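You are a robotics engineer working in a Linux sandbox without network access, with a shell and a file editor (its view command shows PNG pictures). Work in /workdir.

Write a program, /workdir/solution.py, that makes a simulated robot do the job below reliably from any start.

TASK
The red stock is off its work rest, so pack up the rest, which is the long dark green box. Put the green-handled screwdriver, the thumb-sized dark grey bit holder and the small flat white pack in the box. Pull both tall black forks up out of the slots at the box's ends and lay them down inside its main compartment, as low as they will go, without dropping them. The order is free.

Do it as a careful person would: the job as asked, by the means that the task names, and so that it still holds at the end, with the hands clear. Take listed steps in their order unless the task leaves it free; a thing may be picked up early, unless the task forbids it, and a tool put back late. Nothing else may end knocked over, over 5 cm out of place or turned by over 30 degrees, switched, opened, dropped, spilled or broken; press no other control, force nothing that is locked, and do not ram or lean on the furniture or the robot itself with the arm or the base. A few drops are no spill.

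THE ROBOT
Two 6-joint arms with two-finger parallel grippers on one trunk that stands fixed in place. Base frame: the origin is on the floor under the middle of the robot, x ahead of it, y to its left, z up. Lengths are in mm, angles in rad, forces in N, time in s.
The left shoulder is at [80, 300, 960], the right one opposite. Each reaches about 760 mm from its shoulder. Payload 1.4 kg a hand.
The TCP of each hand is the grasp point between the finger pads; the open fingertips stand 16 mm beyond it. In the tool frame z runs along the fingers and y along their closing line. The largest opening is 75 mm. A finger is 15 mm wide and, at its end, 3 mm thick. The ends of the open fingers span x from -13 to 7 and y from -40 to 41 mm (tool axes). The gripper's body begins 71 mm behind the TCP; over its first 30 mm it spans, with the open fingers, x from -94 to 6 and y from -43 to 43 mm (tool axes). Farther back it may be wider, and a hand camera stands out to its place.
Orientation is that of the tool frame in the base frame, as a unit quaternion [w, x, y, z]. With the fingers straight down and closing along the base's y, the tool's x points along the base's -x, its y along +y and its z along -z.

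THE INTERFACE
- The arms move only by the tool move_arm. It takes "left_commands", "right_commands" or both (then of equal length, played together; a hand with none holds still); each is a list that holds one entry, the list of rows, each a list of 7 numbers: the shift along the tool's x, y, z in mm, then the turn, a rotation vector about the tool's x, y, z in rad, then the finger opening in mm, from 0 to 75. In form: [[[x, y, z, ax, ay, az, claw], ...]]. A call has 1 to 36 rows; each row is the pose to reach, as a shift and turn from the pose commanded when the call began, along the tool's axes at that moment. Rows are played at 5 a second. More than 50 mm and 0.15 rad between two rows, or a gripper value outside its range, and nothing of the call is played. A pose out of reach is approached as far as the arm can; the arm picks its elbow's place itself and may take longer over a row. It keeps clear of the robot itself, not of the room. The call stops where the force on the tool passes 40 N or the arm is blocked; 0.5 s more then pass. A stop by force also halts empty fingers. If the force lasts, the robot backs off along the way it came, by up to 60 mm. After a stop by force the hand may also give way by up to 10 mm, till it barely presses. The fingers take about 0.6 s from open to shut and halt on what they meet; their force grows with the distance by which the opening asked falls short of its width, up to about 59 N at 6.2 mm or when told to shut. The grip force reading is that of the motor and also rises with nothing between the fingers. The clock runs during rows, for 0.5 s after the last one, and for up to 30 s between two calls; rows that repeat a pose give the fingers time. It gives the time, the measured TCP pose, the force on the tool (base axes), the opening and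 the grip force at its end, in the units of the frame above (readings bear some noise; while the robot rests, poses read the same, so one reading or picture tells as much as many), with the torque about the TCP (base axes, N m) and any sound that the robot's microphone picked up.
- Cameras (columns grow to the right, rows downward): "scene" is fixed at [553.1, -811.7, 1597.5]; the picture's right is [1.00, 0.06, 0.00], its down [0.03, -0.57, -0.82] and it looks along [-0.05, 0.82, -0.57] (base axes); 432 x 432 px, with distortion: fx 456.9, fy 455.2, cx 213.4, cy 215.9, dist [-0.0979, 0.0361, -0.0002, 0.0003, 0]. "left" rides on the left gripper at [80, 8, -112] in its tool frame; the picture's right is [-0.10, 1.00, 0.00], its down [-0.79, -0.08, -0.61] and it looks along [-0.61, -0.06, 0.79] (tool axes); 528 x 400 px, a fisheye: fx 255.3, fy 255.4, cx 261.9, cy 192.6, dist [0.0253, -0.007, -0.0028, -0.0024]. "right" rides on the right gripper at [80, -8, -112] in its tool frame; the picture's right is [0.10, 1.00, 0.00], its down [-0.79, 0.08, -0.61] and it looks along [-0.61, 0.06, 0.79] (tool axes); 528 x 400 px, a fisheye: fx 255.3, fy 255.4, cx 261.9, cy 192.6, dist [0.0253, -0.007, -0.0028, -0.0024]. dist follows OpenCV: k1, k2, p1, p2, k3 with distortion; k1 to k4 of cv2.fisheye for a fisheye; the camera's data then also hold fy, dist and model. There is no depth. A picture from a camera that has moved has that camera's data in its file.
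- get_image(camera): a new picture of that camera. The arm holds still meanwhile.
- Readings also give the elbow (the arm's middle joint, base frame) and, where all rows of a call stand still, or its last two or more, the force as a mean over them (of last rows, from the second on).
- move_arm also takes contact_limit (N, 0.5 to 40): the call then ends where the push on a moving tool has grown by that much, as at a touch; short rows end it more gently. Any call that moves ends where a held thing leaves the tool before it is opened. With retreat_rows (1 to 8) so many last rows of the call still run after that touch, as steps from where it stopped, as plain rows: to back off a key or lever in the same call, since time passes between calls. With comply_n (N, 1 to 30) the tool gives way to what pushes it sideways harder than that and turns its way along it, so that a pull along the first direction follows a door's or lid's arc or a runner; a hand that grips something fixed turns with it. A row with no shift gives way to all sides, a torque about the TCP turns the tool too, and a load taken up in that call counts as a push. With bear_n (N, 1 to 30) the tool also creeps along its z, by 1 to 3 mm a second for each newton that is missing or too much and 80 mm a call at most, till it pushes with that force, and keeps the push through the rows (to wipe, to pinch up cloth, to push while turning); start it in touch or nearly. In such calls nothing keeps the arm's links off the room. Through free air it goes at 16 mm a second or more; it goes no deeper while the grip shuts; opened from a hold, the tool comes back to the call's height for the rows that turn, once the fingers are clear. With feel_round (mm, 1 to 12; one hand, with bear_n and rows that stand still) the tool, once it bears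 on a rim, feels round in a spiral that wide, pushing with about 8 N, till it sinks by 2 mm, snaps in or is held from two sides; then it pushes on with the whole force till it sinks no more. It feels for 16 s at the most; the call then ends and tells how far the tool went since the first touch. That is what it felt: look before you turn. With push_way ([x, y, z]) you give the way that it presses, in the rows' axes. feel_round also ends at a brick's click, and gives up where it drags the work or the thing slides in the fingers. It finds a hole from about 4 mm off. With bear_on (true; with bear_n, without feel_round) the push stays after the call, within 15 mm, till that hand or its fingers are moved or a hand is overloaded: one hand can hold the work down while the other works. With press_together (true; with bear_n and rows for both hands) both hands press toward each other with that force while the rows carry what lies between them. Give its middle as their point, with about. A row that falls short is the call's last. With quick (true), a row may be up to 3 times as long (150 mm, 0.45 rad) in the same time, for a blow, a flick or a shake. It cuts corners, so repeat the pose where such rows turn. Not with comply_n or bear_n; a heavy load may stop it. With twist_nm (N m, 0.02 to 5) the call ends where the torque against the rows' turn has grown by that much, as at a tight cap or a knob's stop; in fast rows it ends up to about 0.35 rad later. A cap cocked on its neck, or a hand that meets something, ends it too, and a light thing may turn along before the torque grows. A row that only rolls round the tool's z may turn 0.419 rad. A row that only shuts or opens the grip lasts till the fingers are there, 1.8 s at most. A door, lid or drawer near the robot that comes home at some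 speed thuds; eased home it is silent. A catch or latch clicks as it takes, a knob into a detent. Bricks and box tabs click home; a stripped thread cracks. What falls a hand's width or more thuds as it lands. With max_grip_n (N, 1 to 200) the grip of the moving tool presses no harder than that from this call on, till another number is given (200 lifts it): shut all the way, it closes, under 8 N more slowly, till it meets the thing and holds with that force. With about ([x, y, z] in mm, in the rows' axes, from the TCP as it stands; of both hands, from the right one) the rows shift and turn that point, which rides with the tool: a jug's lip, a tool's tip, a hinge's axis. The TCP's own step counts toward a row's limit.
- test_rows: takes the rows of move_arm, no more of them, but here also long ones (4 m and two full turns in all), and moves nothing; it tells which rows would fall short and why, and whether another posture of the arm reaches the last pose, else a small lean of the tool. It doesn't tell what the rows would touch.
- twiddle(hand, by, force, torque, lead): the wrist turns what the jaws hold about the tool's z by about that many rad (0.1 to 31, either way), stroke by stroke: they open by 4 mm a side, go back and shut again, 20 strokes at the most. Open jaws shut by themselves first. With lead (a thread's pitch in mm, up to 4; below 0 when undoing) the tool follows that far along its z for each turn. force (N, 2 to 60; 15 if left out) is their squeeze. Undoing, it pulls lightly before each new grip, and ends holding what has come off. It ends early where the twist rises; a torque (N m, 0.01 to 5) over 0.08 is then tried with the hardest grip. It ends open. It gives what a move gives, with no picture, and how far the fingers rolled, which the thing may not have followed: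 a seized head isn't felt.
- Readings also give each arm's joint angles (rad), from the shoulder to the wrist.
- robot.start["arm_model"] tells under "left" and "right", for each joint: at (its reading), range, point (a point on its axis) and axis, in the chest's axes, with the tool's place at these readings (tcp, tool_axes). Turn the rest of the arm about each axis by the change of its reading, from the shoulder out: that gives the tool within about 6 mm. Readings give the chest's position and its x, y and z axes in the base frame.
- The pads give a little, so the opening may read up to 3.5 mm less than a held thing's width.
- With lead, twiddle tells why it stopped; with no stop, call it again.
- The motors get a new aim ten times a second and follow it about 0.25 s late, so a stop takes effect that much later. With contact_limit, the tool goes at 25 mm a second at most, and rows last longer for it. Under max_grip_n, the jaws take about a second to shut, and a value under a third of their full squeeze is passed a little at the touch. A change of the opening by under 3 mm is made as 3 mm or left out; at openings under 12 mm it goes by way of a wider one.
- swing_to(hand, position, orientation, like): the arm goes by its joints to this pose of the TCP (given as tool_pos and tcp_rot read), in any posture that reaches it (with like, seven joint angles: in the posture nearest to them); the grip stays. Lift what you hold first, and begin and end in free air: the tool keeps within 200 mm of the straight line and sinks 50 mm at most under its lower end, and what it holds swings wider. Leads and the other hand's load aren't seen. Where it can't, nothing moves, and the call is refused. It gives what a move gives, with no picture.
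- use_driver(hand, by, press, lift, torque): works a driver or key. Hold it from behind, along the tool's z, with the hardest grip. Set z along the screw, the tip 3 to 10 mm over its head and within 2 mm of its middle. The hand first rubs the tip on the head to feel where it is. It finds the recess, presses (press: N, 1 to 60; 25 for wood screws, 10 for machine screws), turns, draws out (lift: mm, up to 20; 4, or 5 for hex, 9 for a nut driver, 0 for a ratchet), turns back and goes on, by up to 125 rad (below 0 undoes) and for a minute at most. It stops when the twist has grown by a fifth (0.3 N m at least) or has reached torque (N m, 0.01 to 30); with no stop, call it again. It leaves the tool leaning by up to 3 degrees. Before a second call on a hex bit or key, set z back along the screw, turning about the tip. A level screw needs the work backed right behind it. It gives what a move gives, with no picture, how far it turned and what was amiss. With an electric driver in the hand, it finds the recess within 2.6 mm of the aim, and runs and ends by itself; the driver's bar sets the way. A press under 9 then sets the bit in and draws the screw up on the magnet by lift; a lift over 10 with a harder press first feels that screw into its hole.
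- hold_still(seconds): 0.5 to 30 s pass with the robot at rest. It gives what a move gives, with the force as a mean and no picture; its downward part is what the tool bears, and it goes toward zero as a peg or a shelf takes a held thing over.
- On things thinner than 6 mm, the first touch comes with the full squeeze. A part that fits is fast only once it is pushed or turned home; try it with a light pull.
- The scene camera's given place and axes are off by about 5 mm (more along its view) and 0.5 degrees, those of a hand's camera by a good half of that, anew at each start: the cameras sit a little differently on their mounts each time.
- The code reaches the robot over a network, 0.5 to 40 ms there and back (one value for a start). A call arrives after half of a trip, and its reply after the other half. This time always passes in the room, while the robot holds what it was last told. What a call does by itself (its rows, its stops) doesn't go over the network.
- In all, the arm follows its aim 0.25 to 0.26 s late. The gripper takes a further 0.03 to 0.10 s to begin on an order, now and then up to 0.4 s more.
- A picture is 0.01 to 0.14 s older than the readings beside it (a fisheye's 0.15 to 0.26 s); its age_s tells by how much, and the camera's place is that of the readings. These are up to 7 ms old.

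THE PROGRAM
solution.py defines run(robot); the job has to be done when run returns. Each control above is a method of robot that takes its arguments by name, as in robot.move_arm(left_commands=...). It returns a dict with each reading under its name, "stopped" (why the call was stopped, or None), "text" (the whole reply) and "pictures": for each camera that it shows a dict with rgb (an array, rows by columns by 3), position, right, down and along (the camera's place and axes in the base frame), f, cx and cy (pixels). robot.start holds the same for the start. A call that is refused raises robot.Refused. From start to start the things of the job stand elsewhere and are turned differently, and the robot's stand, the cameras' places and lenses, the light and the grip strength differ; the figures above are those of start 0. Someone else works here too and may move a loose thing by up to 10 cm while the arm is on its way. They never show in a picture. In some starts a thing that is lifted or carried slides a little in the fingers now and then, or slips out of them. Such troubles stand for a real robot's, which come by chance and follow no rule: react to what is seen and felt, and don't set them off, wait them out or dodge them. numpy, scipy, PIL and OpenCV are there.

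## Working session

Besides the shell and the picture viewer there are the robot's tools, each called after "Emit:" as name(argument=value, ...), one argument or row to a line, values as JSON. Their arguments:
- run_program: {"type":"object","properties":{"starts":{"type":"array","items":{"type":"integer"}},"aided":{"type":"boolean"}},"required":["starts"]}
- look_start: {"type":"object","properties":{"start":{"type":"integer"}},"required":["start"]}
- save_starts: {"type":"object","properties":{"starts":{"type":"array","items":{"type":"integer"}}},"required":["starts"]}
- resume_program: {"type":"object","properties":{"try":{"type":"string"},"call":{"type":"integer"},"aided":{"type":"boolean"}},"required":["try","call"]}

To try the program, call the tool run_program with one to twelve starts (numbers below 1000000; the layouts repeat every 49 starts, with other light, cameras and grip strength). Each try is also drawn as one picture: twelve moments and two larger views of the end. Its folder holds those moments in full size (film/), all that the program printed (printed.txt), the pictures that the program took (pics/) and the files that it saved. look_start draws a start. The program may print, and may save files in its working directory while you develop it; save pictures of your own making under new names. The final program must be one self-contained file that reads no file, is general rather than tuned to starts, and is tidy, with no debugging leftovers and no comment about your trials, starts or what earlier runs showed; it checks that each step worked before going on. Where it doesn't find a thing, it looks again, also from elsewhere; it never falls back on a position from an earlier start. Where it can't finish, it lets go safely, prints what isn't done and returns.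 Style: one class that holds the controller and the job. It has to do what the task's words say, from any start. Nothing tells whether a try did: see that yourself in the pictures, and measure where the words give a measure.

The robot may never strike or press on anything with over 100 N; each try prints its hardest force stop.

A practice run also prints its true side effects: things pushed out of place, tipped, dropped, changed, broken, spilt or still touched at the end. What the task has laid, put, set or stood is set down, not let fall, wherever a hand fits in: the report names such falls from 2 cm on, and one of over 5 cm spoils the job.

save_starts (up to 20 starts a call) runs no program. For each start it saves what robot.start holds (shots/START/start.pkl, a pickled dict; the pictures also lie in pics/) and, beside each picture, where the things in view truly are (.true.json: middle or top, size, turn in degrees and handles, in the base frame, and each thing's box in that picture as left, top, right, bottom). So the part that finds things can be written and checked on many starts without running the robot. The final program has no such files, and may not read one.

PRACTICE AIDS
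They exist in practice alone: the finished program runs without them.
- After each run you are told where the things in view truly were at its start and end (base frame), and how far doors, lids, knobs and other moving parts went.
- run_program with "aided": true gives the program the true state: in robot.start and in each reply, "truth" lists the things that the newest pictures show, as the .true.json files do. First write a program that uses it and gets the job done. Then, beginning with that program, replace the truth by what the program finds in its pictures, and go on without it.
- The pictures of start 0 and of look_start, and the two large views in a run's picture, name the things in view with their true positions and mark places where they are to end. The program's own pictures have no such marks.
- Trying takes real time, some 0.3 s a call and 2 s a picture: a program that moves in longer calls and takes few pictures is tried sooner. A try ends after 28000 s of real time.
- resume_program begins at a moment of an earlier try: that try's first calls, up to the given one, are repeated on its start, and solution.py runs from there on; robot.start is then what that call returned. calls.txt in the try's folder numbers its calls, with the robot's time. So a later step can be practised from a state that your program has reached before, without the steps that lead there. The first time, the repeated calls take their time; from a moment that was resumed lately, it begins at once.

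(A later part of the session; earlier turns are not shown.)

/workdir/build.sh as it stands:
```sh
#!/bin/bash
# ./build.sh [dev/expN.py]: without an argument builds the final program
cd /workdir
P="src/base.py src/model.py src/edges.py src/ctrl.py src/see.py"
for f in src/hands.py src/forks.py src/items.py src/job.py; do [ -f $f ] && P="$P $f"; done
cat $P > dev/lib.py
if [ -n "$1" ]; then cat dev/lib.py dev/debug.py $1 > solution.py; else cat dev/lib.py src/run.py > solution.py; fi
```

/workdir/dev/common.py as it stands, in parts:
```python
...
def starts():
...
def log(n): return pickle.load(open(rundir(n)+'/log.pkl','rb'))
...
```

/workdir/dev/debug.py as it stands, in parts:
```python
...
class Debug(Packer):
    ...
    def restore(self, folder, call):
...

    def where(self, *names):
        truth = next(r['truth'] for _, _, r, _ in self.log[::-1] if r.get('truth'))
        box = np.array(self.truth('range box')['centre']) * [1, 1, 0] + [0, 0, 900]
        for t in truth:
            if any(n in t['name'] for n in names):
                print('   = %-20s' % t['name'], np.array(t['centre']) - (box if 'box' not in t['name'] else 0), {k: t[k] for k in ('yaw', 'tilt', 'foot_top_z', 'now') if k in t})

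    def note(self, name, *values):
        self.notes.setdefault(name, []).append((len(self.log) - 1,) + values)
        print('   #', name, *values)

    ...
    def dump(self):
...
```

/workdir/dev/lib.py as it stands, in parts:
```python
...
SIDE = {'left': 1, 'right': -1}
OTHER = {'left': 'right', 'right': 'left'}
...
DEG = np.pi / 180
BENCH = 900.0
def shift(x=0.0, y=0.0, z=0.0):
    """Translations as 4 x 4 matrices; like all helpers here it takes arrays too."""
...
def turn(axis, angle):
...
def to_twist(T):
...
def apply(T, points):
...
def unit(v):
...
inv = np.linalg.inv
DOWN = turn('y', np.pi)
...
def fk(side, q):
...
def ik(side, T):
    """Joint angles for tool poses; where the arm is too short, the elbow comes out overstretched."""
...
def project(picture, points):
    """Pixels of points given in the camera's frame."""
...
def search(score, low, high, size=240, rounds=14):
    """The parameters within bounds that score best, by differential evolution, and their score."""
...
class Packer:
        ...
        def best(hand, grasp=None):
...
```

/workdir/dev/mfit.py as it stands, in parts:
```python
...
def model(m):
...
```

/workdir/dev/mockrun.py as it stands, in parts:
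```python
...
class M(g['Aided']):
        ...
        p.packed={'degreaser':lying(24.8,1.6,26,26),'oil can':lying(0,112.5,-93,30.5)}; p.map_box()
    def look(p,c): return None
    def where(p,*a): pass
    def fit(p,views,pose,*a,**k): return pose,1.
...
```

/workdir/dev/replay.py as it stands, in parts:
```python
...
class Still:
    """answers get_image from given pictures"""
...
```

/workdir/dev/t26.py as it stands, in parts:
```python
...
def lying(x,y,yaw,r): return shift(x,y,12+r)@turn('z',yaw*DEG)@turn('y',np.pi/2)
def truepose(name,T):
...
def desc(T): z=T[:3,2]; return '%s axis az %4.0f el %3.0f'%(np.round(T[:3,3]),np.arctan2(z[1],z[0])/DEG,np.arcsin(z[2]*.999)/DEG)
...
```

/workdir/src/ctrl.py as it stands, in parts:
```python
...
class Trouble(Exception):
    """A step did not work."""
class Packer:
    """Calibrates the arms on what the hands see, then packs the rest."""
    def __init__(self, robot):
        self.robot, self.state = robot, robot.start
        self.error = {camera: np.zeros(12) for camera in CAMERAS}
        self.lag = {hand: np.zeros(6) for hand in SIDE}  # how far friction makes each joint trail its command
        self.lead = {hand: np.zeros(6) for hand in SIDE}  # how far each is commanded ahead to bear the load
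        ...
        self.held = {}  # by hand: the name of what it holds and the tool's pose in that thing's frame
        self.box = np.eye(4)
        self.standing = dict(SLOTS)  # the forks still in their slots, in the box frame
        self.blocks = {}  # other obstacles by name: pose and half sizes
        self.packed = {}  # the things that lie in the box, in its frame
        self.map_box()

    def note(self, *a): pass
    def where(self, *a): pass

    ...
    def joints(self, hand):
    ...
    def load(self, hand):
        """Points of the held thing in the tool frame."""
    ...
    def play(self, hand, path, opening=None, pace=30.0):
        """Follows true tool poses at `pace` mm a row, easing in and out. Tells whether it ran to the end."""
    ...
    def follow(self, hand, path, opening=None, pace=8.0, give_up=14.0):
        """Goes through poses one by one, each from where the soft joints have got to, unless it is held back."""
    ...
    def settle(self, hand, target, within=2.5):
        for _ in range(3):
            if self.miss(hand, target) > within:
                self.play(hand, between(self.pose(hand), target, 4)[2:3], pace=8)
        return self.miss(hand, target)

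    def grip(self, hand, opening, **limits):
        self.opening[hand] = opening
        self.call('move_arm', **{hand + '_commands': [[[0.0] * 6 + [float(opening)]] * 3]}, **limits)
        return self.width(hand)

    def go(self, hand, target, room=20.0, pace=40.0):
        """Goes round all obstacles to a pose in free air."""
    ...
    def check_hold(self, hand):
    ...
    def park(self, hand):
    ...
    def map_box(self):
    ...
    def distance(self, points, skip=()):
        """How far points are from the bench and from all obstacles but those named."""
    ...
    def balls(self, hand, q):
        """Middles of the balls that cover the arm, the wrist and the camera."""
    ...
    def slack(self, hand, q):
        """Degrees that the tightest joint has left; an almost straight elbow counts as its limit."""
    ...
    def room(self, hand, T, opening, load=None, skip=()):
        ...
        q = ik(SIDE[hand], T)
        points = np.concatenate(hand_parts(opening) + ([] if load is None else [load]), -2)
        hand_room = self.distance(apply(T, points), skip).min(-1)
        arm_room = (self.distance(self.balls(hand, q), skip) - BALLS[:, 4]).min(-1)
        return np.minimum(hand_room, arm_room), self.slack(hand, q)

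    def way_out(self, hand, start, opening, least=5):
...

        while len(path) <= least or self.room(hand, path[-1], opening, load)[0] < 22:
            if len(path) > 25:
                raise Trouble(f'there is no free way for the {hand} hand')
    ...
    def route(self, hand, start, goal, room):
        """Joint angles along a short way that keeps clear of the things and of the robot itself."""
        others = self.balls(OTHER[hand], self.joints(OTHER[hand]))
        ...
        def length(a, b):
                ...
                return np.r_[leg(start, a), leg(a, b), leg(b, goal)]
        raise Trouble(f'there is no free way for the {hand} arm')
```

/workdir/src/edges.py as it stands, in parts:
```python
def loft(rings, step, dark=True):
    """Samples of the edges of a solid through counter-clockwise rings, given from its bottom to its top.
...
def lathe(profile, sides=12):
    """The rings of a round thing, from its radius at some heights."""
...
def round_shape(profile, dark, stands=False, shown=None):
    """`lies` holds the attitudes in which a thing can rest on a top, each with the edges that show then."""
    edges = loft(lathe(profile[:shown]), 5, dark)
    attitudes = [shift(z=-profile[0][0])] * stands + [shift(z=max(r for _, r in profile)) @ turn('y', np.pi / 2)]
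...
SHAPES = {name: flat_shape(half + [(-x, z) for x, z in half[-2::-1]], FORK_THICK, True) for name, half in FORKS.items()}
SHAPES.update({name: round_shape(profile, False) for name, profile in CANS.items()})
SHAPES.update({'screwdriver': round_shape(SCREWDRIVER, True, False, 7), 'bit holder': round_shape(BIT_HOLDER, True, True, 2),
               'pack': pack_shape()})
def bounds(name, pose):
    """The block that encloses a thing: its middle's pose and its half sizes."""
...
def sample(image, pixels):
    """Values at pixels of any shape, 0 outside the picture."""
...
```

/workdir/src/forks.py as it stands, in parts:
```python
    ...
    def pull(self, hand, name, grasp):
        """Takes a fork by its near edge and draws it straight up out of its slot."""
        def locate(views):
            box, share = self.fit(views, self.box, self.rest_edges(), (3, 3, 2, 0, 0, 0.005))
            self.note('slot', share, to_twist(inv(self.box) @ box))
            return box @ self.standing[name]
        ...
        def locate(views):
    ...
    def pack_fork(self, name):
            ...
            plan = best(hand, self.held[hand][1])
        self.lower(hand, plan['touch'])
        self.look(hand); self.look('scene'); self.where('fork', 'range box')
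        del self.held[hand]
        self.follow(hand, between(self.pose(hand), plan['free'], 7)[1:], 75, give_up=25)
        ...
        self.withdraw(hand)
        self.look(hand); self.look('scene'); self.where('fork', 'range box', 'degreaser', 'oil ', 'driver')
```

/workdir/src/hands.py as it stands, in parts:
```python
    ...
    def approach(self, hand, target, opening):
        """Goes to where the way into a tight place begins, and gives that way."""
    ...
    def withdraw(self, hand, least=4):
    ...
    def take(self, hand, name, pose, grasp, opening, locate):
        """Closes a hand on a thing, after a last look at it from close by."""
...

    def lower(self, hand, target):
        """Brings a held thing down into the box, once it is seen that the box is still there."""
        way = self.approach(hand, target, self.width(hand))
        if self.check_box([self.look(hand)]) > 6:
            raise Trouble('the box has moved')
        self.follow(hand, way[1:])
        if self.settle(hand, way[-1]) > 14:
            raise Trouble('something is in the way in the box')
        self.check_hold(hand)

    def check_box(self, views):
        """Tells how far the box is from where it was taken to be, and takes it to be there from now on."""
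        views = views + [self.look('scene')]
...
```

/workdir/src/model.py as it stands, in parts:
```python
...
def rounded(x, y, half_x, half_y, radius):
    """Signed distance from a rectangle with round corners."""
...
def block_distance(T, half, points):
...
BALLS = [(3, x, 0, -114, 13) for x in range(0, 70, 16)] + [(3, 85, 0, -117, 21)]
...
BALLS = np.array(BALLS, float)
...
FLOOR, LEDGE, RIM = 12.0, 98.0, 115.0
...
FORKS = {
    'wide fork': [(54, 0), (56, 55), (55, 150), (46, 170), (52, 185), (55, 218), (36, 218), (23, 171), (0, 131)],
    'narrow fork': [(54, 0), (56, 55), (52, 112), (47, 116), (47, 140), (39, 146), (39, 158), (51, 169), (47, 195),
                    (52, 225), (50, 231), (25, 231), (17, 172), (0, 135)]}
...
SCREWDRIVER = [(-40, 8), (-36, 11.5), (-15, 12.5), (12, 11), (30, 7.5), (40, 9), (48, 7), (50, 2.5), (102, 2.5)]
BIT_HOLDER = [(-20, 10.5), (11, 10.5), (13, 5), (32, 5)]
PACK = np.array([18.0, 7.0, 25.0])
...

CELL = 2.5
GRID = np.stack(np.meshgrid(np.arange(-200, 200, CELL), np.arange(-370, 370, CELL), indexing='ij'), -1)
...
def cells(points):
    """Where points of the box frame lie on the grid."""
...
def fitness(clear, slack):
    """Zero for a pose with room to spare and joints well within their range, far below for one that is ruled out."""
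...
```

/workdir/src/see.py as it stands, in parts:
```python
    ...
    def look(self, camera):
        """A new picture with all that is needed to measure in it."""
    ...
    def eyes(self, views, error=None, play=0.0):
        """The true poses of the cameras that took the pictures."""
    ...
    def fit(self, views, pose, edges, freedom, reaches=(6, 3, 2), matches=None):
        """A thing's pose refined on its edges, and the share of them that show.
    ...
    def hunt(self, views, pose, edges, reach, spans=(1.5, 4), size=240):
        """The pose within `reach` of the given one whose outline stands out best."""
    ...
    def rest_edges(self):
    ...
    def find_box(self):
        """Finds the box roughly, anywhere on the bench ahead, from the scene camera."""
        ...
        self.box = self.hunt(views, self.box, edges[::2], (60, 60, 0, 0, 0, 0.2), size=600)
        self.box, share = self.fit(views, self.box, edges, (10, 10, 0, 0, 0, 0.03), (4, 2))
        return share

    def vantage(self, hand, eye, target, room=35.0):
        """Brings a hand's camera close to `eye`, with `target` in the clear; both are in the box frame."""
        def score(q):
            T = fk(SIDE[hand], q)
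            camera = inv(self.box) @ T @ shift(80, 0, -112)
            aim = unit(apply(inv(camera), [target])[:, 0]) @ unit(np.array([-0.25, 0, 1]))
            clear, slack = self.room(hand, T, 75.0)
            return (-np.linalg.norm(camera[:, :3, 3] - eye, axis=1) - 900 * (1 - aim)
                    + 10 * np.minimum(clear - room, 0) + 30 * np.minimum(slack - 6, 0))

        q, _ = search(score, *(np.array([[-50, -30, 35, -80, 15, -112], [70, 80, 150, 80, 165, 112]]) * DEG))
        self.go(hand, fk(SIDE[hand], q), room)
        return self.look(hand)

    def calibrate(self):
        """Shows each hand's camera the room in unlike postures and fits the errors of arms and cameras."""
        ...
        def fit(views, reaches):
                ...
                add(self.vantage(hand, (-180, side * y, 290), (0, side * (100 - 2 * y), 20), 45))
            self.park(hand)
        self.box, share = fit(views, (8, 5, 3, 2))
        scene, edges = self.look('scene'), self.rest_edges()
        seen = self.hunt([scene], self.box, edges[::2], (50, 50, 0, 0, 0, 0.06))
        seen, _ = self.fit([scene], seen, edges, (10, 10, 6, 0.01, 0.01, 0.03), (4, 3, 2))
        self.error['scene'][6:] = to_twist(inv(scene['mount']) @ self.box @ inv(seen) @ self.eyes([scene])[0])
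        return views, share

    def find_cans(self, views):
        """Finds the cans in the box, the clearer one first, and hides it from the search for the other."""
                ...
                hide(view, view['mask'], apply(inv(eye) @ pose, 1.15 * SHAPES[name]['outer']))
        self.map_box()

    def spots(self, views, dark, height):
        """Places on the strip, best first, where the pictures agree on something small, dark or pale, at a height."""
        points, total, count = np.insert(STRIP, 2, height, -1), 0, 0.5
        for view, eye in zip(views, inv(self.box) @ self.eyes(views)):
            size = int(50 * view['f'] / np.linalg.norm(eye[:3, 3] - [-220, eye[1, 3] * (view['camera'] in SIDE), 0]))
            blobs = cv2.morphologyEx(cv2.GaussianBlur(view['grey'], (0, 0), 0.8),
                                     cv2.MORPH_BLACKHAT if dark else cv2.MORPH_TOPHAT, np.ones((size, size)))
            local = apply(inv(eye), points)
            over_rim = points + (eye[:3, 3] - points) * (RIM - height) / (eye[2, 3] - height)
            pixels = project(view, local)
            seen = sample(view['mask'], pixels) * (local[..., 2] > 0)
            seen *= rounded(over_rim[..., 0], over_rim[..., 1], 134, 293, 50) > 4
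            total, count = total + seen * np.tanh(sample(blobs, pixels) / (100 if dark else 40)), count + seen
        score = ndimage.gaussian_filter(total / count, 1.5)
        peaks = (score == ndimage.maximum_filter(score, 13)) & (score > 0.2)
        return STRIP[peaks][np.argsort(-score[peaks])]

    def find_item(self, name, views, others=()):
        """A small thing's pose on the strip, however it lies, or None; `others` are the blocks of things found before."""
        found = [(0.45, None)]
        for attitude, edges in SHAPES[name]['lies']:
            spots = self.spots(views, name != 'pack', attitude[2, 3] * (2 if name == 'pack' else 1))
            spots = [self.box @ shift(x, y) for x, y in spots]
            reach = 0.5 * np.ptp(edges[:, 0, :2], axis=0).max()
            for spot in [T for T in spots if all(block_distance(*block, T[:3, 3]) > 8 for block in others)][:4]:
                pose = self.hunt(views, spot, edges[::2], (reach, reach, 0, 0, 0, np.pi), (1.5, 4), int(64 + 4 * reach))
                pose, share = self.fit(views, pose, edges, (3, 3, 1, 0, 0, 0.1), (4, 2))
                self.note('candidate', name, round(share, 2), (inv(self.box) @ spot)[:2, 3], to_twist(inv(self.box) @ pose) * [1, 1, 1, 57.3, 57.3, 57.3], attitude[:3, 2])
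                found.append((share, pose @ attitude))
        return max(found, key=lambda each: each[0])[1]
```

View /workdir/view/a.png

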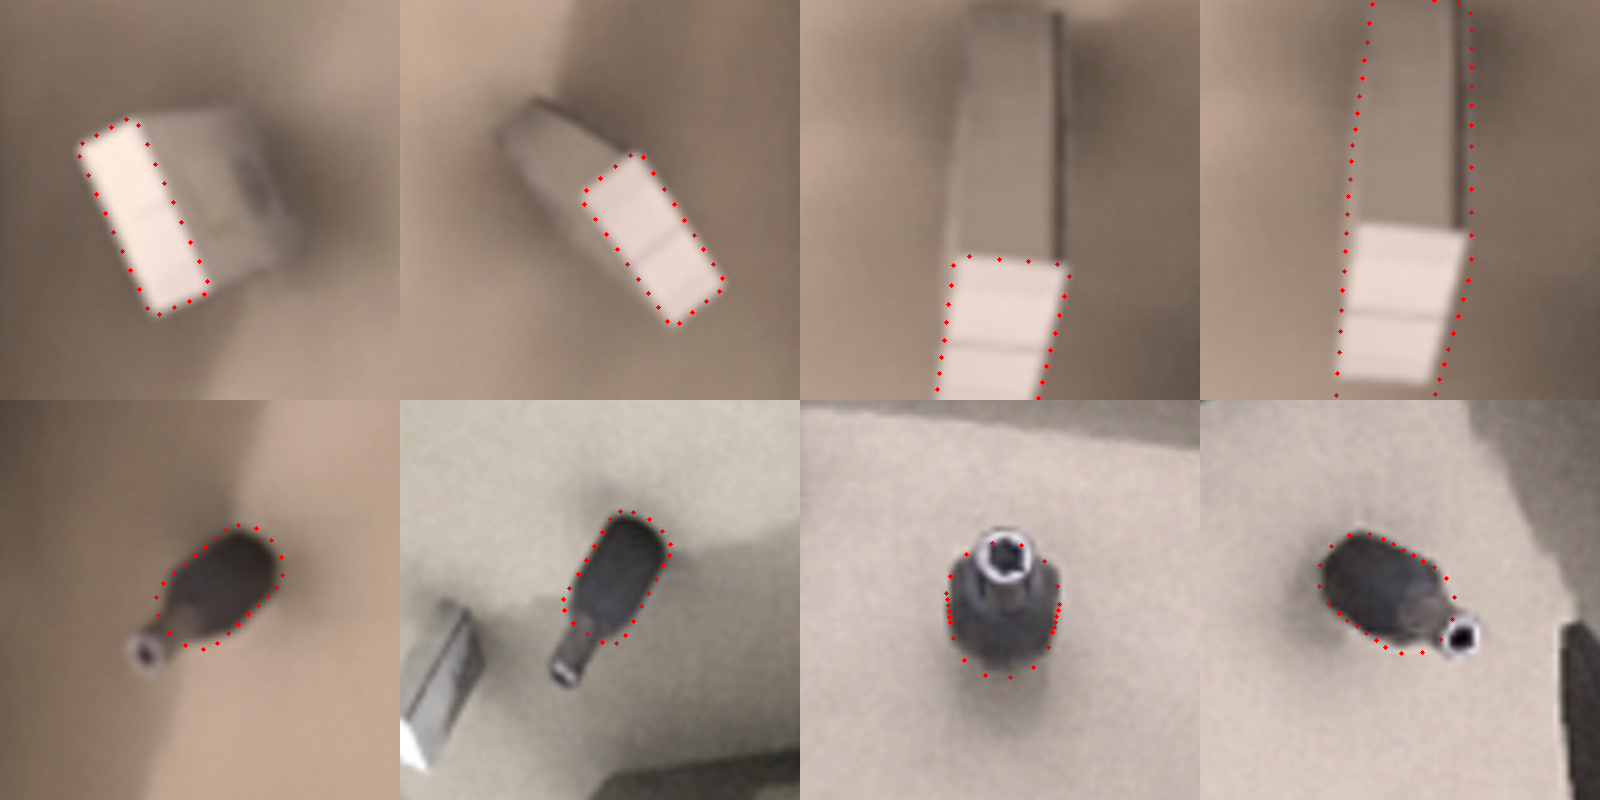

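```bash
cd /workdir; python - <<'E'
s=open('src/model.py').read()
a=s.index("BIT_HOLDER = "); b=s.index("CELL = 2.5")
s=s[:a]+'''BIT_HOLDER = [(-20, 9), (-17, 9.8), (6, 9.8), (11, 7.5), (12, 4.8), (32, 4.8)]
PACK = np.array([18.0, 7.0, 25.0])
# Where each may be held along its length.
ITEMS = {'screwdriver': (-22, 10), 'pack': (-17, 17), 'bit holder': (-8, 5)}
# Where they may go, across and along the box, best first. What stands fits beside the near wall; what lies
# needs the open middle, where the forks will slope over it.
STANDING_ROOM = [((-85, -45), (30, 190)), ((-85, -55), (-210, 30))]
LYING_ROOM = [((-45, 35), (-110, -75)), ((-85, 60), (-200, 190))]
# The strip of bench between the robot and the box.
STRIP = np.stack(np.meshgrid(np.arange(-320, -60, 3.0), np.arange(-420, 330, 3.0), indexing='ij'), -1)

'''+s[b:]
open('src/model.py','w').write(s)

s=open('src/edges.py').read()
s=s.replace("edges = loft(lathe(profile[:shown]), 5, dark)","edges = loft(lathe(profile[:shown], 16), 4, dark)")
s=s.replace("round_shape(BIT_HOLDER, True, True, 2)","round_shape(BIT_HOLDER, True, True, 4)")
open('src/edges.py','w').write(s)

s=open('src/see.py').read()
s=s[:s.index("\n    def spots(")]
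s+='''
    def spots(self, views, dark, height):
        """Places on the strip, best first, where the pictures agree on something small, dark or pale, at a height."""
        points, total, count = apply(inv(self.box) @ self.site, np.insert(STRIP, 2, height, -1)), 0, 0.5
        for view, eye in zip(views, inv(self.box) @ self.eyes(views)):
            size = int(45 * view['f'] / eye[2, 3])
            blobs = cv2.morphologyEx(cv2.GaussianBlur(view['grey'], (0, 0), 0.8),
                                     cv2.MORPH_BLACKHAT if dark else cv2.MORPH_TOPHAT, np.ones((size, size)))
            local = apply(inv(eye), points)
            pixels = project(view, local)
            seen = sample(view['mask'], pixels) * (local[..., 2] > 0)
            for level, margin in ((height, -12), (RIM, 4)):
                x, y, _ = np.moveaxis(points + (eye[:3, 3] - points) * (level - height) / (eye[2, 3] - height), -1, 0)
                seen *= rounded(x, y, 134, 293, 50) > margin
            total, count = total + seen * np.tanh(sample(blobs, pixels) / (100 if dark else 40)), count + seen
        score = ndimage.gaussian_filter(total / count, 1.5)
        peaks = (score == ndimage.maximum_filter(score, 13)) & (score > 0.2)
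        return self.site @ shift(*STRIP[peaks][np.argsort(-score[peaks])].T)

    def find_item(self, name, views):
        """A small thing's pose on the strip, however it lies, or None. The scene camera only helps to pick spots."""
        near, found = [view for view in views if view['camera'] in SIDE], [(0.42, None)]
        others = [block for thing, block in self.blocks.items() if thing in ITEMS]
        for attitude, edges in SHAPES[name]['lies']:
            spots = self.spots(views, name != 'pack', attitude[2, 3] * (2 if name == 'pack' else 1))
            reach = 0.5 * np.ptp(edges[:, 0, :2], axis=0).max()
            for spot in [T for T in spots if all(block_distance(*block, T[:3, 3]) > 8 for block in others)][:4]:
                pose = self.hunt(near, spot, edges[::2], (reach, reach, 0, 0, 0, np.pi), size=int(64 + 4 * reach))
                pose, share = self.fit(near, pose, edges, (3, 3, 1, 0, 0, 0.1), (4, 2))
                self.note('candidate', name, round(share, 2), (inv(self.box) @ spot)[:2, 3], to_twist(inv(self.box) @ pose) * [1, 1, 1, 57.3, 57.3, 57.3], attitude[:3, 2])
                found.append((share, pose @ attitude))
        return max(found, key=lambda each: each[0])[1]

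    def find_items(self, wanted):
        """Looks along the strip with both hands, from other places each time, for the small things not yet packed."""
        self.sweeps += 1
        views, offset = [], (0, 50, -50, 25)[self.sweeps % 4]
        for hand, stations in (('right', (-290, -150)), ('left', (-10, 130))):
            self.park(OTHER[hand])
            for y in stations:
                eye, target = apply(inv(self.box) @ self.site, [(-280, y + offset, 270), (-220, y + offset, 0)])
                views.append(self.vantage(hand, eye, target))
        self.park('left')
        views.append(self.look('scene'))
        for name in ITEMS:
            self.lying.pop(name, None)
            self.blocks.pop(name, None)
        for name in ITEMS:
            pose = None if name in self.packed else self.find_item(name, views)
            if pose is not None:
                self.lying[name], self.blocks[name] = pose, bounds(name, pose)
        if wanted not in self.lying:
            raise Trouble('it is not to be seen on the bench')

    def refind_item(self, name, views):
        """Where a small thing shows from close by; it may seem a little off in any direction."""
        attitude, edges = max(SHAPES[name]['lies'], key=lambda lie: lie[0][2, :3] @ self.lying[name][2, :3])
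        before = self.lying[name] @ inv(attitude)
        spin = 0.1 * (name == 'pack' or attitude[2, 2] < 0.5)
        pose = self.hunt(views, before, edges, (8, 8, 0, 0, 0, spin), size=64)
        pose, share = self.fit(views, pose, edges, (3, 3, 1, 0, 0, spin), (4, 2))
        self.note('refind', name, share, to_twist(inv(before) @ pose) * [1, 1, 1, 57.3, 57.3, 57.3])
        if share < 0.3:
            raise Trouble('it is no longer where it was')
        sight = unit(pose[:3, 3] - self.eyes(views)[0, :3, 3])
        return shift(*sight * (sight @ (before - pose)[:3, 3])) @ pose @ attitude
'''
s=s.replace('''        self.box, share = self.fit(views, self.box, edges, (10, 10, 0, 0, 0, 0.03), (4, 2))
        return share
''','''        self.box, share = self.fit(views, self.box, edges, (10, 10, 0, 0, 0, 0.03), (4, 2))
        self.note('box', share, to_twist(self.box))
        if share < 0.25:
            raise Trouble('the box is not to be seen')

    def check_box(self, views):
        """Makes sure that the box is where it was; if it is not, finds it again."""
        views, edges = views + [self.look('scene')], self.rest_edges()
        box, share = self.fit(views, self.box, edges, (5, 5, 0, 0, 0, 0.01))
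        self.note('check box', share, to_twist(inv(self.box) @ box))
        if share < 0.3:
            other = self.hunt(views, self.box, edges[::3], (120, 120, 0, 0, 0, 0.5), (2, 6), 600)
            other, better = self.fit(views, other, edges, (5, 5, 0, 0, 0, 0.02))
            box = other if better > share + 0.1 else box
        if np.linalg.norm(apply(box - self.box, [[0, -250, 0], [0, 250, 0]]), axis=1).max() > 6:
            self.box = box
            raise Trouble('the box has moved')
''')
s=s.replace('''        self.box, share = fit(views, (8, 5, 3, 2))
''','''        self.box, share = fit(views, (8, 5, 3, 2))
        self.note('cal', share, to_twist(self.box), {k: np.r_[e[:6] / DEG, e[6:9]] for k, e in self.error.items()})
        if share < 0.25:
            raise Trouble('the hands do not see the box well')
''').replace("        return views, share\n\n    def find_cans","        return views\n\n    def find_cans")
s=s.replace('''        self.map_box()

    def spots''','''        self.note('cans', {k: (T[:3, 3], np.arctan2(T[1, 2], T[0, 2]) / DEG) for k, T in self.packed.items()})
        self.map_box()

    def spots''')
open('src/see.py','w').write(s)

s=open('src/ctrl.py').read()
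s=s.replace('''        self.box = np.eye(4)
''','''        self.box = self.site = np.eye(4)  # where the box is, and where it was at first
''').replace('''        self.packed = {}  # the things that lie in the box, in its frame
''','''        self.lying = {}  # the small things that were seen on the bench
        self.packed = {}  # the things that lie in the box, in its frame
        self.sweeps = -1
''')
s=s.replace('''        while len(path) <= least or self.room(hand, path[-1], opening, load)[0] < 22:
            if len(path) > 25:''','''        def free(T):
            lowest = apply(inv(self.box) @ T, np.r_[[[0, 0, 16]], load])[:, 2].min()
            return self.room(hand, T, opening, load)[0] > 22 and (lowest > RIM or len(path) > 10)

        while len(path) <= least or not free(path[-1]):
            if len(path) > 25:''')
s=s.replace('''        for _ in range(3):
            way = self.route(hand, self.joints(hand), ik(SIDE[hand], target), room)
            arrived = self.play(hand, fk(SIDE[hand], way), pace=pace)
            self.check_hold(hand)
            if arrived:
                return
        raise Trouble(f'the {hand} arm does not get through')
''','''        for _ in range(3):
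            way = self.route(hand, self.joints(hand), ik(SIDE[hand], target), room)
            if way is None:
                self.withdraw(hand)
                continue
            arrived = self.play(hand, fk(SIDE[hand], way), pace=pace)
            self.check_hold(hand)
            if arrived:
                return
        raise Trouble(f'the {hand} arm does not get through')
''').replace('''        raise Trouble(f'there is no free way for the {hand} arm')
''','''        return None
''').replace('keeps clear of the things and of the robot itself."""','keeps clear of the things and of the robot itself, or None."""')
open('src/ctrl.py','w').write(s)

s=open('src/hands.py').read()
s=s[:s.index("\n    def check_box")]
s=s.replace('''    def lower(self, hand, target):
        """Brings a held thing down into the box, once it is seen that the box is still there."""
        way = self.approach(hand, target, self.width(hand))
        if self.check_box([self.look(hand)]) > 6:
            raise Trouble('the box has moved')
        self.follow(hand, way[1:])
        if self.settle(hand, way[-1]) > 14:
            raise Trouble('something is in the way in the box')
        self.check_hold(hand)
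''','''    def lower(self, hand, target, within):
        """Brings a held thing down into the box, once it is seen that the box is still there."""
        way = self.approach(hand, target, self.width(hand))
        self.check_box([self.look(hand)])
        self.follow(hand, way[1:])
        miss = self.settle(hand, way[-1])
        self.check_hold(hand)
        self.note('lowered', miss)
        if miss > within:
            raise Trouble('something is in the way in the box')
''')
open('src/hands.py','w').write(s)

s=open('src/forks.py').read()
s=s.replace("self.lower(hand, plan['touch'])","self.lower(hand, plan['touch'], 22)")
s=s.replace('''        def locate(views):
            box, share''','''        def locate(views):
            self.check_box(views)
            box, share''')
s=s.replace("        self.look(hand); self.look('scene'); self.where('fork', 'range box')\n","        self.peek(hand, 'fork')\n")
s=s.replace("        self.look(hand); self.look('scene'); self.where('fork', 'range box', 'degreaser', 'oil ', 'driver')\n","        self.park(hand)\n        self.peek(None, 'fork', 'range box', 'degreaser can', 'oil spray', 'driver')\n")
open('src/forks.py','w').write(s)
E
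sed -i 's/    def where(self, \*a): pass/    def peek(self, *a): pass/' src/ctrl.py
cat > src/items.py <<'E'

    # The small things

    def plan_item(self, hand, name, room, grasp=None):
        """Chooses the grasp, unless it is given, and a place on the box's floor where the hand gets low enough."""
        pose, points, swollen = self.lying[name], SHAPES[name]['outer'], ndimage.maximum_filter(self.ground, 5)
        attitude = shift(*-pose[:3, 3]) @ pose
        lowest = FLOOR - apply(attitude, points)[:, 2].min()
        upright = abs(pose[2, 2]) > 0.7
        level = np.arctan2(*pose[1::-1, 0 if upright else 2])
        stride = np.pi / 2 if name == 'pack' else 1e-3 if upright else np.pi

        def poses(X):
            heading, pitch, lean, along, depth, x, y, yaw, tilt_x, tilt_y, fall = X.T
            heading = level + stride * np.round((heading - level) / stride)
            tool = turn('z', heading) @ turn('x', lean * (stride == np.pi)) @ turn('y', -pitch) @ DOWN
            held = shift(z=along) @ inv(attitude) @ tool @ shift(3, 0, -depth)
            held = held if grasp is None else grasp + 0 * held
            rest = turn('x', tilt_x) @ turn('y', tilt_y) @ turn('z', yaw - heading) @ attitude
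            rest[:, :3, 3] = np.c_[x, y, FLOOR + fall - apply(rest, points)[..., 2].min(1)]
            return held, rest, np.ptp(held[:, :3, 1] @ points.T, axis=1)

        def score(X):
            held, rest, width = poses(X)
            value = fitness(*self.room(hand, self.box @ rest @ held, width + 14, skip=['strip', name]))
            if grasp is None:
                value += fitness(*self.room(hand, pose @ held, width + 26, skip=['strip', name]))
                value -= 0.1 * abs(X[:, 3]) + 0.5 * X[:, 4]
            spots = apply(rest, points)
            under = swollen[cells(spots)]
            value -= 2 * np.maximum(under - spots[..., 2], 0).max(1) + 40 * (under > 30).mean(1)
            tipped = abs(np.arcsin(0.999 * rest[:, 2, 2]) - np.arcsin(0.999 * attitude[2, 2]))
            return value - (rest[:, 2, 3] - lowest) - 20 * tipped

        low, high = np.array([(-np.pi, np.pi), (-1.1, 1.1), (-0.5, 0.5), ITEMS[name], (0, 7), *room, (-2.6, 2.6),
                              (-0.8, 0.8), (-0.8, 0.8), (1, 28)]).T
        X, value = search(score, low, high, 320, 50)
        held, rest, width = (each[0] for each in poses(X[None]))
        self.note('item', name, hand, value, X * [57.3, 57.3, 57.3, 1, 1, 1, 1, 57.3, 57.3, 57.3, 1])
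        return {'hand': hand, 'rest': rest, 'grasp': held, 'width': width, 'value': value}

    def choose_item_plan(self, name):
        """The first good plan over the rooms and hands, or else the best one that will do."""
        pose, holder = self.lying[name], self.holder(name)
        hands = [holder] if holder else sorted(SIDE, key=lambda hand: -SIDE[hand] * pose[1, 3])
        plans = []
        for room, hand in itertools.product(STANDING_ROOM if abs(pose[2, 2]) > 0.7 else LYING_ROOM, hands):
            plans.append(self.plan_item(hand, name, room, self.held[hand][1] if holder else None))
            if plans[-1]['value'] > (-22 if hand == hands[0] else -30) or plans[0]['value'] > -35 and len(plans) > 1:
                break
        plan = max(plans, key=lambda plan: plan['value'])
        if plan['value'] < -75:
            raise Trouble('no hand can get it into the box')
        return plan

    def pack_item(self, name):
        if name not in self.lying:
            self.find_items(name)
        plan = self.choose_item_plan(name)
        hand = plan['hand']
        if not self.holder(name):
            self.park(OTHER[hand])
            self.take(hand, name, self.lying[name], plan['grasp'], plan['width'] + 26,
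                      lambda views: self.refind_item(name, views))
            del self.blocks[name]
            self.withdraw(hand)
        self.packed.pop(name, None)
        self.lower(hand, self.box @ plan['rest'] @ plan['grasp'], 14)
        self.peek(hand, 'driver', 'patch pack', 'holder')
        del self.held[hand]
        self.follow(hand, self.pose(hand)[None], self.width(hand) + 4)
        self.grip(hand, plan['width'] + 14)
        self.packed[name] = plan['rest']
        self.follow(hand, self.pose(hand) @ shift(z=[-12]))
        self.map_box()
        self.withdraw(hand)
        self.peek(hand, 'driver', 'patch pack', 'holder', 'range box')
E
cat > src/job.py <<'E'

    # The job

    def survey(self):
        """Finds the box, calibrates the arms and finds what is kept in the box."""
        self.find_box()
        self.blocks = {'strip': (self.box @ shift(-220), np.array([85, 400, 55])),
                       'left end': (self.box @ shift(0, 700), np.array([300, 350, 100])),
                       'right end': (self.box @ shift(0, -750), np.array([300, 350, 100]))}
        for hand in SIDE:
            self.grip(hand, 75)
            self.play(hand, [shift(-15, 0, max(BENCH + 110 - self.pose(hand)[2, 3], 0)) @ self.pose(hand)])
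        self.park('right')
        views = self.calibrate()
        self.site = self.box
        self.find_cans([view for view, eye in zip(views, inv(self.box) @ self.eyes(views)) if eye[0, 3] > -340])

    def recover(self):
        """Gets both hands into free air after a step has failed, and forgets where loose things were seen."""
        for hand in SIDE:
            if self.room(hand, self.pose(hand), self.width(hand), self.load(hand))[0] < 15:
                self.withdraw(hand, 2)
        self.lying = {name: pose for name, pose in self.lying.items() if self.holder(name)}

    def attempt(self, what, step, tries):
        for k in range(tries):
            try:
                if k:
                    self.recover()
                step()
                return True
            except (Trouble, self.robot.Refused) as trouble:
                print(f'{what}: {trouble}')
        return False

    def run(self):
        if self.attempt('survey', self.survey, 3):
            for name in [*ITEMS, *FORKS]:
                pack = self.pack_item if name in ITEMS else self.pack_fork
                self.attempt(name, lambda: name in self.packed or pack(name), 4)
            for hand in SIDE:
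                self.attempt(f'{hand} arm', lambda: self.park(hand), 2)
        left_out = [name for name in [*ITEMS, *FORKS] if name not in self.packed]
        print('Not packed: ' + ', '.join(left_out) if left_out else 'All is packed.')
E
cat > src/run.py <<'E'


def run(robot):
    Packer(robot).run()
E
python - <<'E'
s=open('/workdir/dev/debug.py').read()
s=s.replace('''    def where(self, *names):
        truth = next(r['truth'] for _, _, r, _ in self.log[::-1] if r.get('truth'))
''','''    def peek(self, hand, *names):
        if hand: self.look(hand)
        self.look('scene')
        self.where(*names)

    def where(self, *names):
        truth = next((r['truth'] for _, _, r, _ in self.log[::-1] if r.get('truth')), None)
        if not truth: return
''').replace("        print('   #', name, *values)","        if name != 'candidate' or values[1] > 0.35: print('   #', name, *values)")
open('/workdir/dev/debug.py','w').write(s)
E
cat > dev/exp6.py <<'E'


RESUME = None


def run(robot):
    p = Debug(robot)
    try:
        if robot.start['time'] > 1:
            p.restore(*RESUME)
            p.survey = lambda: None
        p.run()
    except Exception:
        traceback.print_exc()
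    p.dump()
E
./build.sh dev/exp6.py; cd dev; cat > t37.py <<'E'
from replay import *
import sys
from t26 import lying,truepose,desc
class P(Packer):
    def note(s,*a):
        if a[0]=='box': s.share=a[1]
        if a[0]=='item': s.vals.append('%s%.0f'%(a[2][0],a[3]))
if sys.argv[1]=='box':
  for n in starts():
    d,T=load(n); p=P(Still(d)); p.call=lambda name,**k: getattr(p.robot,name)(**k)
    p.find_box(); print(n,'%.2f'%p.share,(p.box[:2,3]-T['green range box']['centre'][:2]).round(),end=' | ',flush=True)
else:
  rng=np.random.default_rng(1)
  for n in [14,11,9,0,3,37,4,15,16,24,25,36][int(sys.argv[1])::2]:
    d,T=load(n); p=P(Still(d)); p.box=shift(*T['green range box']['centre'][:2],900)
    p.packed={'degreaser':lying(24.8,1.6,26,26),'oil can':lying(0,112.5,-93,30.5)}; p.map_box()
    for name in ITEMS: p.lying[name]=truepose(name,T); p.blocks[name]=bounds(name,p.lying[name])
    for name in ITEMS:
        p.vals=[]; t=time.time(); pose=p.lying[name]
        try: Q=p.choose_item_plan(name)
        except Trouble as e: print(n,name,e,p.vals); continue
        A=pose@Q['grasp']; B=p.box@Q['rest']@Q['grasp']; hand=Q['hand']
        print(n,p.box[:2,3],name[:4],(inv(p.box)@pose)[:2,3],p.vals,'w %2.0f'%Q['width'],desc(Q['rest']),'tilts %2.0f %2.0f'%(np.arccos(-A[2,2])/DEG,np.arccos(-B[2,2])/DEG),np.round(p.room(hand,B,Q['width']+14)),'%.0fs'%(time.time()-t),flush=True)
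        p.packed[name]=Q['rest']; del p.blocks[name]; p.map_box()
E
(OMP_NUM_THREADS=1 python t37.py 0 > /tmp/a.txt 2>&1 &  OMP_NUM_THREADS=1 python t37.py 1 > /tmp/b.txt 2>&1; wait); cat /tmp/a.txt /tmp/b.txt; timeout 300 python t37.py box
```

```text
14 [680. 110.] scre [-228.  176.] ['l-53', 'r-475', 'l-29', 'r-346'] w 25 [  27. -107.   36.] axis az   62 el -10 tilts  3 54 [5. 3.] 19s
14 [680. 110.] pack [-187. -253.] ['r-101', 'l-4'] w 14 [-58.  35.  39.] axis az   -1 el  86 tilts 41 39 [ 9. 18.] 8s
14 [680. 110.] bit  [-201. -119.] ['r-114', 'l-5'] w 18 [-62. 135.  33.] axis az   24 el  87 tilts 29 28 [9. 8.] 7s
9 [680. 160.] scre [-228.  176.] ['l-14'] w 25 [  1. -92.  34.] axis az  -98 el   1 tilts  2 40 [9. 7.] 5s
9 [680. 160.] pack [-181. -198.] ['r-109', 'l-3'] w 36 [-59.  75.  38.] axis az    2 el  87 tilts 40 38 [ 9. 29.] 7s
9 [680. 160.] bit  [-201.  -18.] ['l-5'] w 18 [-63. 140.  33.] axis az  -41 el  87 tilts 28 27 [9. 7.] 3s
3 [630.  60.] scre [-228.  176.] ['l-16'] w 25 [  35. -106.   37.] axis az   66 el  -0 tilts  4 51 [9. 8.] 5s
3 [630.  60.] pack [-207.  -10.] ['l-1'] w 14 [-71. 110.  38.] axis az  -87 el  87 tilts 20 20 [ 9. 10.] 4s
3 [630.  60.] bit  [-163.  -57.] ['l-7'] w 19 [-65.  38.  34.] axis az  -12 el  81 tilts 35 27 [9. 6.] 3s
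4 [630. 110.] scre [-228.  176.] ['l-14'] w 25 [  32. -110.   35.] axis az   58 el   0 tilts  5 43 [9. 7.] 5s
4 [630. 110.] pack [-221. -191.] ['r-34', 'l-1'] w 36 [-71.  78.  38.] axis az  142 el  87 tilts 20 21 [ 9. 18.] 9s
4 [630. 110.] bit  [-183.   24.] ['l-4'] w 18 [-70. 140.  34.] axis az  -32 el  85 tilts 26 23 [ 9. 28.] 4s
16 [680. 160.] scre [-228.  176.] ['l-16'] w 25 [  35. -110.   36.] axis az   66 el   1 tilts  2 50 [9. 6.] 5s
16 [680. 160.] pack [-182.  -41.] ['l-2'] w 36 [-65. 123.  38.] axis az  177 el  87 tilts 27 28 [9. 9.] 4s
16 [680. 160.] bit  [-171.   59.] ['l-6'] w 20 [-61.  59.  34.] axis az   45 el  87 tilts 30 29 [9. 6.] 4s
25 [680. 110.] scre [-228.  176.] ['l-20'] w 25 [  -4. -110.   34.] axis az  116 el  -1 tilts 52 57 [ 9. 12.] 5s
25 [680. 110.] pack [-190. -252.] ['r-102', 'l-4'] w 36 [-60. 129.  39.] axis az    0 el  84 tilts 42 37 [ 9. 29.] 8s
25 [680. 110.] bit  [-228.  -40.] ['l-9'] w 19 [-60.  73.  37.] axis az   67 el  87 tilts 32 31 [9. 7.] 4s
11 [680. -90.] scre [-228.  176.] ['l-123', 'r-16'] w 25 [ 10. -88.  30.] axis az -127 el  -2 tilts 51 53 [9. 5.] 8s
11 [680. -90.] pack [-264. -105.] ['r-7'] w 14 [-55.  30.  39.] axis az  -92 el  84 tilts 40 41 [9. 6.] 3s
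11 [680. -90.] bit  [-236.   98.] ['l-23', 'r-104'] w 19 [-53. 145.  49.] axis az   94 el  83 tilts 40 42 [9. 8.] 5s
0 [630. -40.] scre [-228.  176.] ['l-41', 'r-11'] w 25 [ 32. -76.  26.] axis az -130 el   0 tilts 49 49 [ 9. 11.] 10s
0 [630. -40.] pack [-292. -140.] ['r-4'] w 14 [-57.  30.  38.] axis az  -98 el  87 tilts 39 39 [9. 6.] 4s
0 [630. -40.] bit  [-184.   72.] ['l-11'] w 19 [-67. 137.  35.] axis az  164 el  69 tilts  3 24 [9. 7.] 4s
37 [680.  10.] scre [-228.  176.] ['l-58', 'r-30', 'l-82', 'r-25'] w 25 [  41. -182.   36.] axis az  133 el   1 tilts 53 58 [ 9. 18.] 21s
37 [680.  10.] pack [-236.  -43.] ['r-28', 'l-3'] w 36 [-60. 141.  38.] axis az  -82 el  87 tilts 35 35 [10. 10.] 7s
37 [680.  10.] bit  [-203.  111.] ['l-17'] w 19 [-57.  84.  43.] axis az   88 el  82 tilts 35 37 [9. 5.] 4s
15 [680. -90.] scre [-228.  176.] ['l-122', 'r-17'] w 25 [ 21. -91.  29.] axis az -131 el  -6 tilts 46 54 [9. 7.] 10s
15 [680. -90.] pack [-263.  -74.] ['r-7'] w 14 [-54.  30.  39.] axis az  -85 el  84 tilts 41 41 [9. 6.] 4s
15 [680. -90.] bit  [-293.  -16.] ['r-31', 'l-23'] w 19 [-54. 144.  49.] axis az   66 el  83 tilts 43 41 [9. 5.] 5s
24 [680. -90.] scre [-228.  176.] ['l-122', 'r-17'] w 25 [ 21. -91.  29.] axis az -131 el  -6 tilts 46 54 [9. 7.] 9s
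24 [680. -90.] pack [-245.  -42.] ['r-9'] w 36 [-56.  37.  41.] axis az -121 el  81 tilts 36 41 [9. 5.] 3s
24 [680. -90.] bit  [-276.  -81.] ['r-101', 'l-24'] w 19 [-55. 147.  48.] axis az  109 el  83 tilts 37 41 [7. 5.] 6s
36 [630. -40.] scre [-228.  176.] ['l-44', 'r-11'] w 25 [ 32. -76.  26.] axis az -130 el   0 tilts 49 49 [ 9. 11.] 8s
36 [630. -40.] pack [-277. -218.] ['r-3'] w 14 [-57.  30.  38.] axis az -107 el  87 tilts 37 38 [9. 6.] 4s
36 [630. -40.] bit  [-217.  -54.] ['r-101', 'l-3'] w 19 [-68. 146.  33.] axis az   96 el  87 tilts 24 24 [9. 5.] 8s
0 0.43 [-2. -8.] | 1 0.31 [  0. -16.] | 3 0.54 [-11.  -1.] | 4 0.44 [2. 9.] | 5 0.47 [-16.   1.] | 6 0.60 [-10.   7.] | 7 0.45 [ -7. -17.] | 8 0.36 [ 15. -10.] | 9 0.50 [-13.   8.] | 10 0.49 [ 8. 17.] | 11 0.41 [ 6. -2.] | 12 0.50 [ 6. -2.] | 13 0.49 [-1. 11.] | 14 0.55 [2. 9.] | 15 0.48 [-6. -6.] | 16 0.43 [ 14. -14.] | 17 0.55 [-11. -10.] | 18 0.50 [-6.  4.] | 19 0.48 [ 6. -3.] | 20 0.41 [-3. -0.] | 21 0.49 [9. 3.] | 22 0.53 [-4. 10.] | 23 0.33 [-7. -3.] | 24 0.45 [-8. -7.] | 25 0.44 [-2.  5.] | 26 0.37 [-2. 18.] | 27 0.38 [-3. 13.] | 28 0.57 [-0. -0.] | 29 0.40 [ -9. -14.] | 30 0.57 [1. 2.] | 31 0.47 [ 10. -10.] | 32 0.52 [ 6. 17.] | 33 0.47 [ 3. -4.] | 34 0.60 [32. 19.] | 35 0.29 [-7.  9.] | 36 0.58 [-7.  4.] | 37 0.42 [-5.  4.] | 38 0.49 [ 14. -13.] | 39 0.51 [1. 1.] | 40 0.43 [ 0. -8.] | 41 0.42 [-4. -5.] | 42 0.43 [10.  6.] | 43 0.39 [ 2. 18.] | 44 0.49 [3. 8.] | 45 0.31 [21. 23.] | 46 0.50 [-1.  0.] | 47 0.39 [-5. -6.] | 48 0.31 [-14.  -5.] | 49 0.41 [-7.  3.] | 50 0.41 [11. -1.] | 52 0.53 [-4. 10.] | 62 0.49 [-11.   2.] | 63 0.48 [-2.  3.] | 67 0.37 [-1. -2.] | 
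```

```bash
cd /workdir/dev; cat > t38.py <<'E'
from replay import *
import sys,lib
from t26 import lying,truepose,desc
def old(seed):
  def search(score, low, high, size=240, rounds=14):
    rng = np.random.default_rng(seed)
    low, high = np.array(low, float), np.array(high, float)
    tried = rng.uniform(low, high, (4 * size, len(low)))
    scores = score(tried)
    for _ in range(rounds):
        keep = np.argsort(-scores)[:size // 8]
        tried, scores = tried[keep], scores[keep]
        a, b, c = (tried[rng.integers(n, size=size)] for n in (len(keep) // 2, len(keep), len(keep)))
        new = np.clip(a + 0.8 * (b - c) + rng.normal(size=a.shape) * (high - low) / 100, low, high)
        tried, scores = np.r_[tried, new], np.r_[scores, score(new)]
    return tried[scores.argmax()], scores.max()
  return search
def multi(seed,k,div):
    def search(score,low,high,size,rounds):
        return max((old(seed*10+i)(score,low,high,size//div,rounds*div//k if k>div else rounds) for i in range(k)),key=lambda r:r[1])
    return search
def cma(seed,k):
    def search(score,low,high,size,rounds):
        rng=np.random.default_rng(seed); low,high=np.array(low,float),np.array(high,float); n=len(low); lam=size//k; mu=lam//4
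        X=rng.random((4*size,n)); S=score(low+X*(high-low)); o=np.argsort(-S)
        m=X[o[:k]]; best=(S[o[0]],X[o[0]]); C=np.tile(np.eye(n)*.12**2,(k,1,1)); w=np.log(mu+.5)-np.log(np.arange(1,mu+1)); w/=w.sum()
        for _ in range(rounds):
            X=np.clip(m[:,None]+rng.normal(size=(k,lam,n))@np.swapaxes(np.linalg.cholesky(C),1,2),0,1)
            S=score((low+X*(high-low)).reshape(-1,n)).reshape(k,lam)
            if S.max()>best[0]: best=(S.max(),X.reshape(-1,n)[S.argmax()])
            E=np.take_along_axis(X,np.argsort(-S,1)[:,:mu,None],1)-m[:,None]
            m=m+w@E; C=.7*C+.3*np.swapaxes(E*w[:,None],1,2)@E+1e-9*np.eye(n)
        return low+best[1]*(high-low),best[0]
    return search
cases=[(14,'screwdriver','left'),(37,'screwdriver','left'),(37,'screwdriver','right'),(11,'bit holder','right'),(15,'bit holder','right'),(0,'screwdriver','left')][int(sys.argv[1])::2]
for n,name,hand in cases:
    d,T=load(n); p=Packer(Still(d)); p.box=shift(*T['green range box']['centre'][:2],900)
    p.packed={'degreaser':lying(24.8,1.6,26,26),'oil can':lying(0,112.5,-93,30.5)}; p.map_box()
    for k in ITEMS: p.lying[k]=truepose(k,T); p.blocks[k]=bounds(k,p.lying[k])
    for label_,f in (('old',old),('multi4',lambda s:multi(s,4,4)),('cma8',lambda s:cma(s,8)),('cma5',lambda s:cma(s,5))):
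        v=[]; t=time.time()
        for seed in range(4):
            lib.search=f(seed); v.append(p.plan_item(hand,name,(LYING_ROOM if name[0]=='s' else STANDING_ROOM)[0])['value'])
        print(n,name,hand,label_,np.round(v),'%.1fs'%((time.time()-t)/4),flush=True)
E
(OMP_NUM_THREADS=1 python t38.py 0 > /tmp/a.txt 2>&1 &  OMP_NUM_THREADS=1 python t38.py 1 > /tmp/b.txt 2>&1; wait); cat /tmp/a.txt /tmp/b.txt
```

```text
14 screwdriver left old [-53. -20. -17. -17.] 5.5s
14 screwdriver left multi4 [-19. -20. -21. -20.] 6.0s
14 screwdriver left cma8 [-18. -16. -17. -16.] 5.3s
14 screwdriver left cma5 [-16. -16. -16. -16.] 4.9s
37 screwdriver right old [-30. -30. -24. -24.] 5.1s
37 screwdriver right multi4 [-43. -31. -42. -41.] 5.5s
37 screwdriver right cma8 [-23. -21. -21. -22.] 5.1s
37 screwdriver right cma5 [-24. -22. -22. -21.] 5.3s
15 bit holder right old [ -22. -100.  -22.  -22.] 5.0s
15 bit holder right multi4 [ -27.  -25. -110.  -24.] 5.6s
15 bit holder right cma8 [-22. -95. -97. -21.] 4.6s
15 bit holder right cma5 [-98. -24. -85. -23.] 5.0s
37 screwdriver left old [-58. -79. -99. -64.] 4.9s
37 screwdriver left multi4 [-61. -65. -64. -59.] 5.5s
37 screwdriver left cma8 [-60. -60. -57. -61.] 5.3s
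37 screwdriver left cma5 [-57. -56. -58. -60.] 4.7s
11 bit holder right old [-101.  -22.  -22.  -23.] 4.1s
11 bit holder right multi4 [-103. -106.  -84.  -26.] 5.5s
11 bit holder right cma8 [ -22.  -99.  -93. -102.] 4.6s
11 bit holder right cma5 [-21. -93. -93. -24.] 5.0s
0 screwdriver left old [-41. -68. -46. -69.] 5.3s
0 screwdriver left multi4 [-53. -49. -44. -48.] 5.6s
0 screwdriver left cma8 [-38. -49. -39. -47.] 5.2s
0 screwdriver left cma5 [-38. -49. -40. -47.] 4.8s
```

```bash
cd /workdir; python - <<'E'
s=open('src/ctrl.py').read()
s=s.replace('''        hand_room = self.distance(apply(T, points), skip).min(-1)
        arm_room = (self.distance(self.balls(hand, q), skip) - BALLS[:, 4]).min(-1)
        return np.minimum(hand_room, arm_room), self.slack(hand, q)
''','''        d = np.concatenate([self.distance(apply(T, points), skip), self.distance(self.balls(hand, q), skip) - BALLS[:, 4]], -1)
        return d.min(-1) + np.minimum(d, 0).sum(-1), self.slack(hand, q)
''')
open('src/ctrl.py','w').write(s)
s=open('src/see.py').read()
s=s.replace("if share < 0.25:\n            raise Trouble('the box is not","if share < 0.2:\n            raise Trouble('the box is not")
open('src/see.py','w').write(s)
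s=open('src/model.py').read()
s=s.replace("'pack': (-17, 17), 'bit holder': (-8, 5)}","'bit holder': (-8, 5), 'pack': (-17, 17)}")
open('src/model.py','w').write(s)
E
./build.sh dev/exp6.py; cd dev; sed -i "s/(('old',old),.*):/(('old',old),('cma8',lambda s:cma(s,8))):/; s/range(4):/range(6):/; s/t)\/4/t)\/6/" t38.py
(OMP_NUM_THREADS=1 python t38.py 0 > /tmp/a.txt 2>&1 &  OMP_NUM_THREADS=1 python t38.py 1 > /tmp/b.txt 2>&1; wait); cat /tmp/a.txt /tmp/b.txt
```

```text
14 screwdriver left old [-37. -23. -22. -49. -30. -78.] 5.3s
14 screwdriver left cma8 [-16. -16. -27. -16. -16. -21.] 5.3s
37 screwdriver right old [-25. -30. -31. -23. -72. -24.] 5.2s
37 screwdriver right cma8 [-34. -22. -22. -22. -24. -26.] 5.6s
15 bit holder right old [-21. -22. -21. -22. -21. -22.] 5.5s
15 bit holder right cma8 [-21. -22. -21. -21. -21. -21.] 5.3s
37 screwdriver left old [-71. -80. -59. -93. -58. -58.] 5.3s
37 screwdriver left cma8 [-62. -57. -79. -63. -57. -60.] 4.9s
11 bit holder right old [-22. -22. -22. -22. -22. -22.] 5.0s
11 bit holder right cma8 [-21. -21. -21. -21. -21. -21.] 5.6s
0 screwdriver left old [-45. -86. -44. -70. -71. -46.] 5.7s
0 screwdriver left cma8 [-48. -45. -47. -50. -43. -44.] 5.2s
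```

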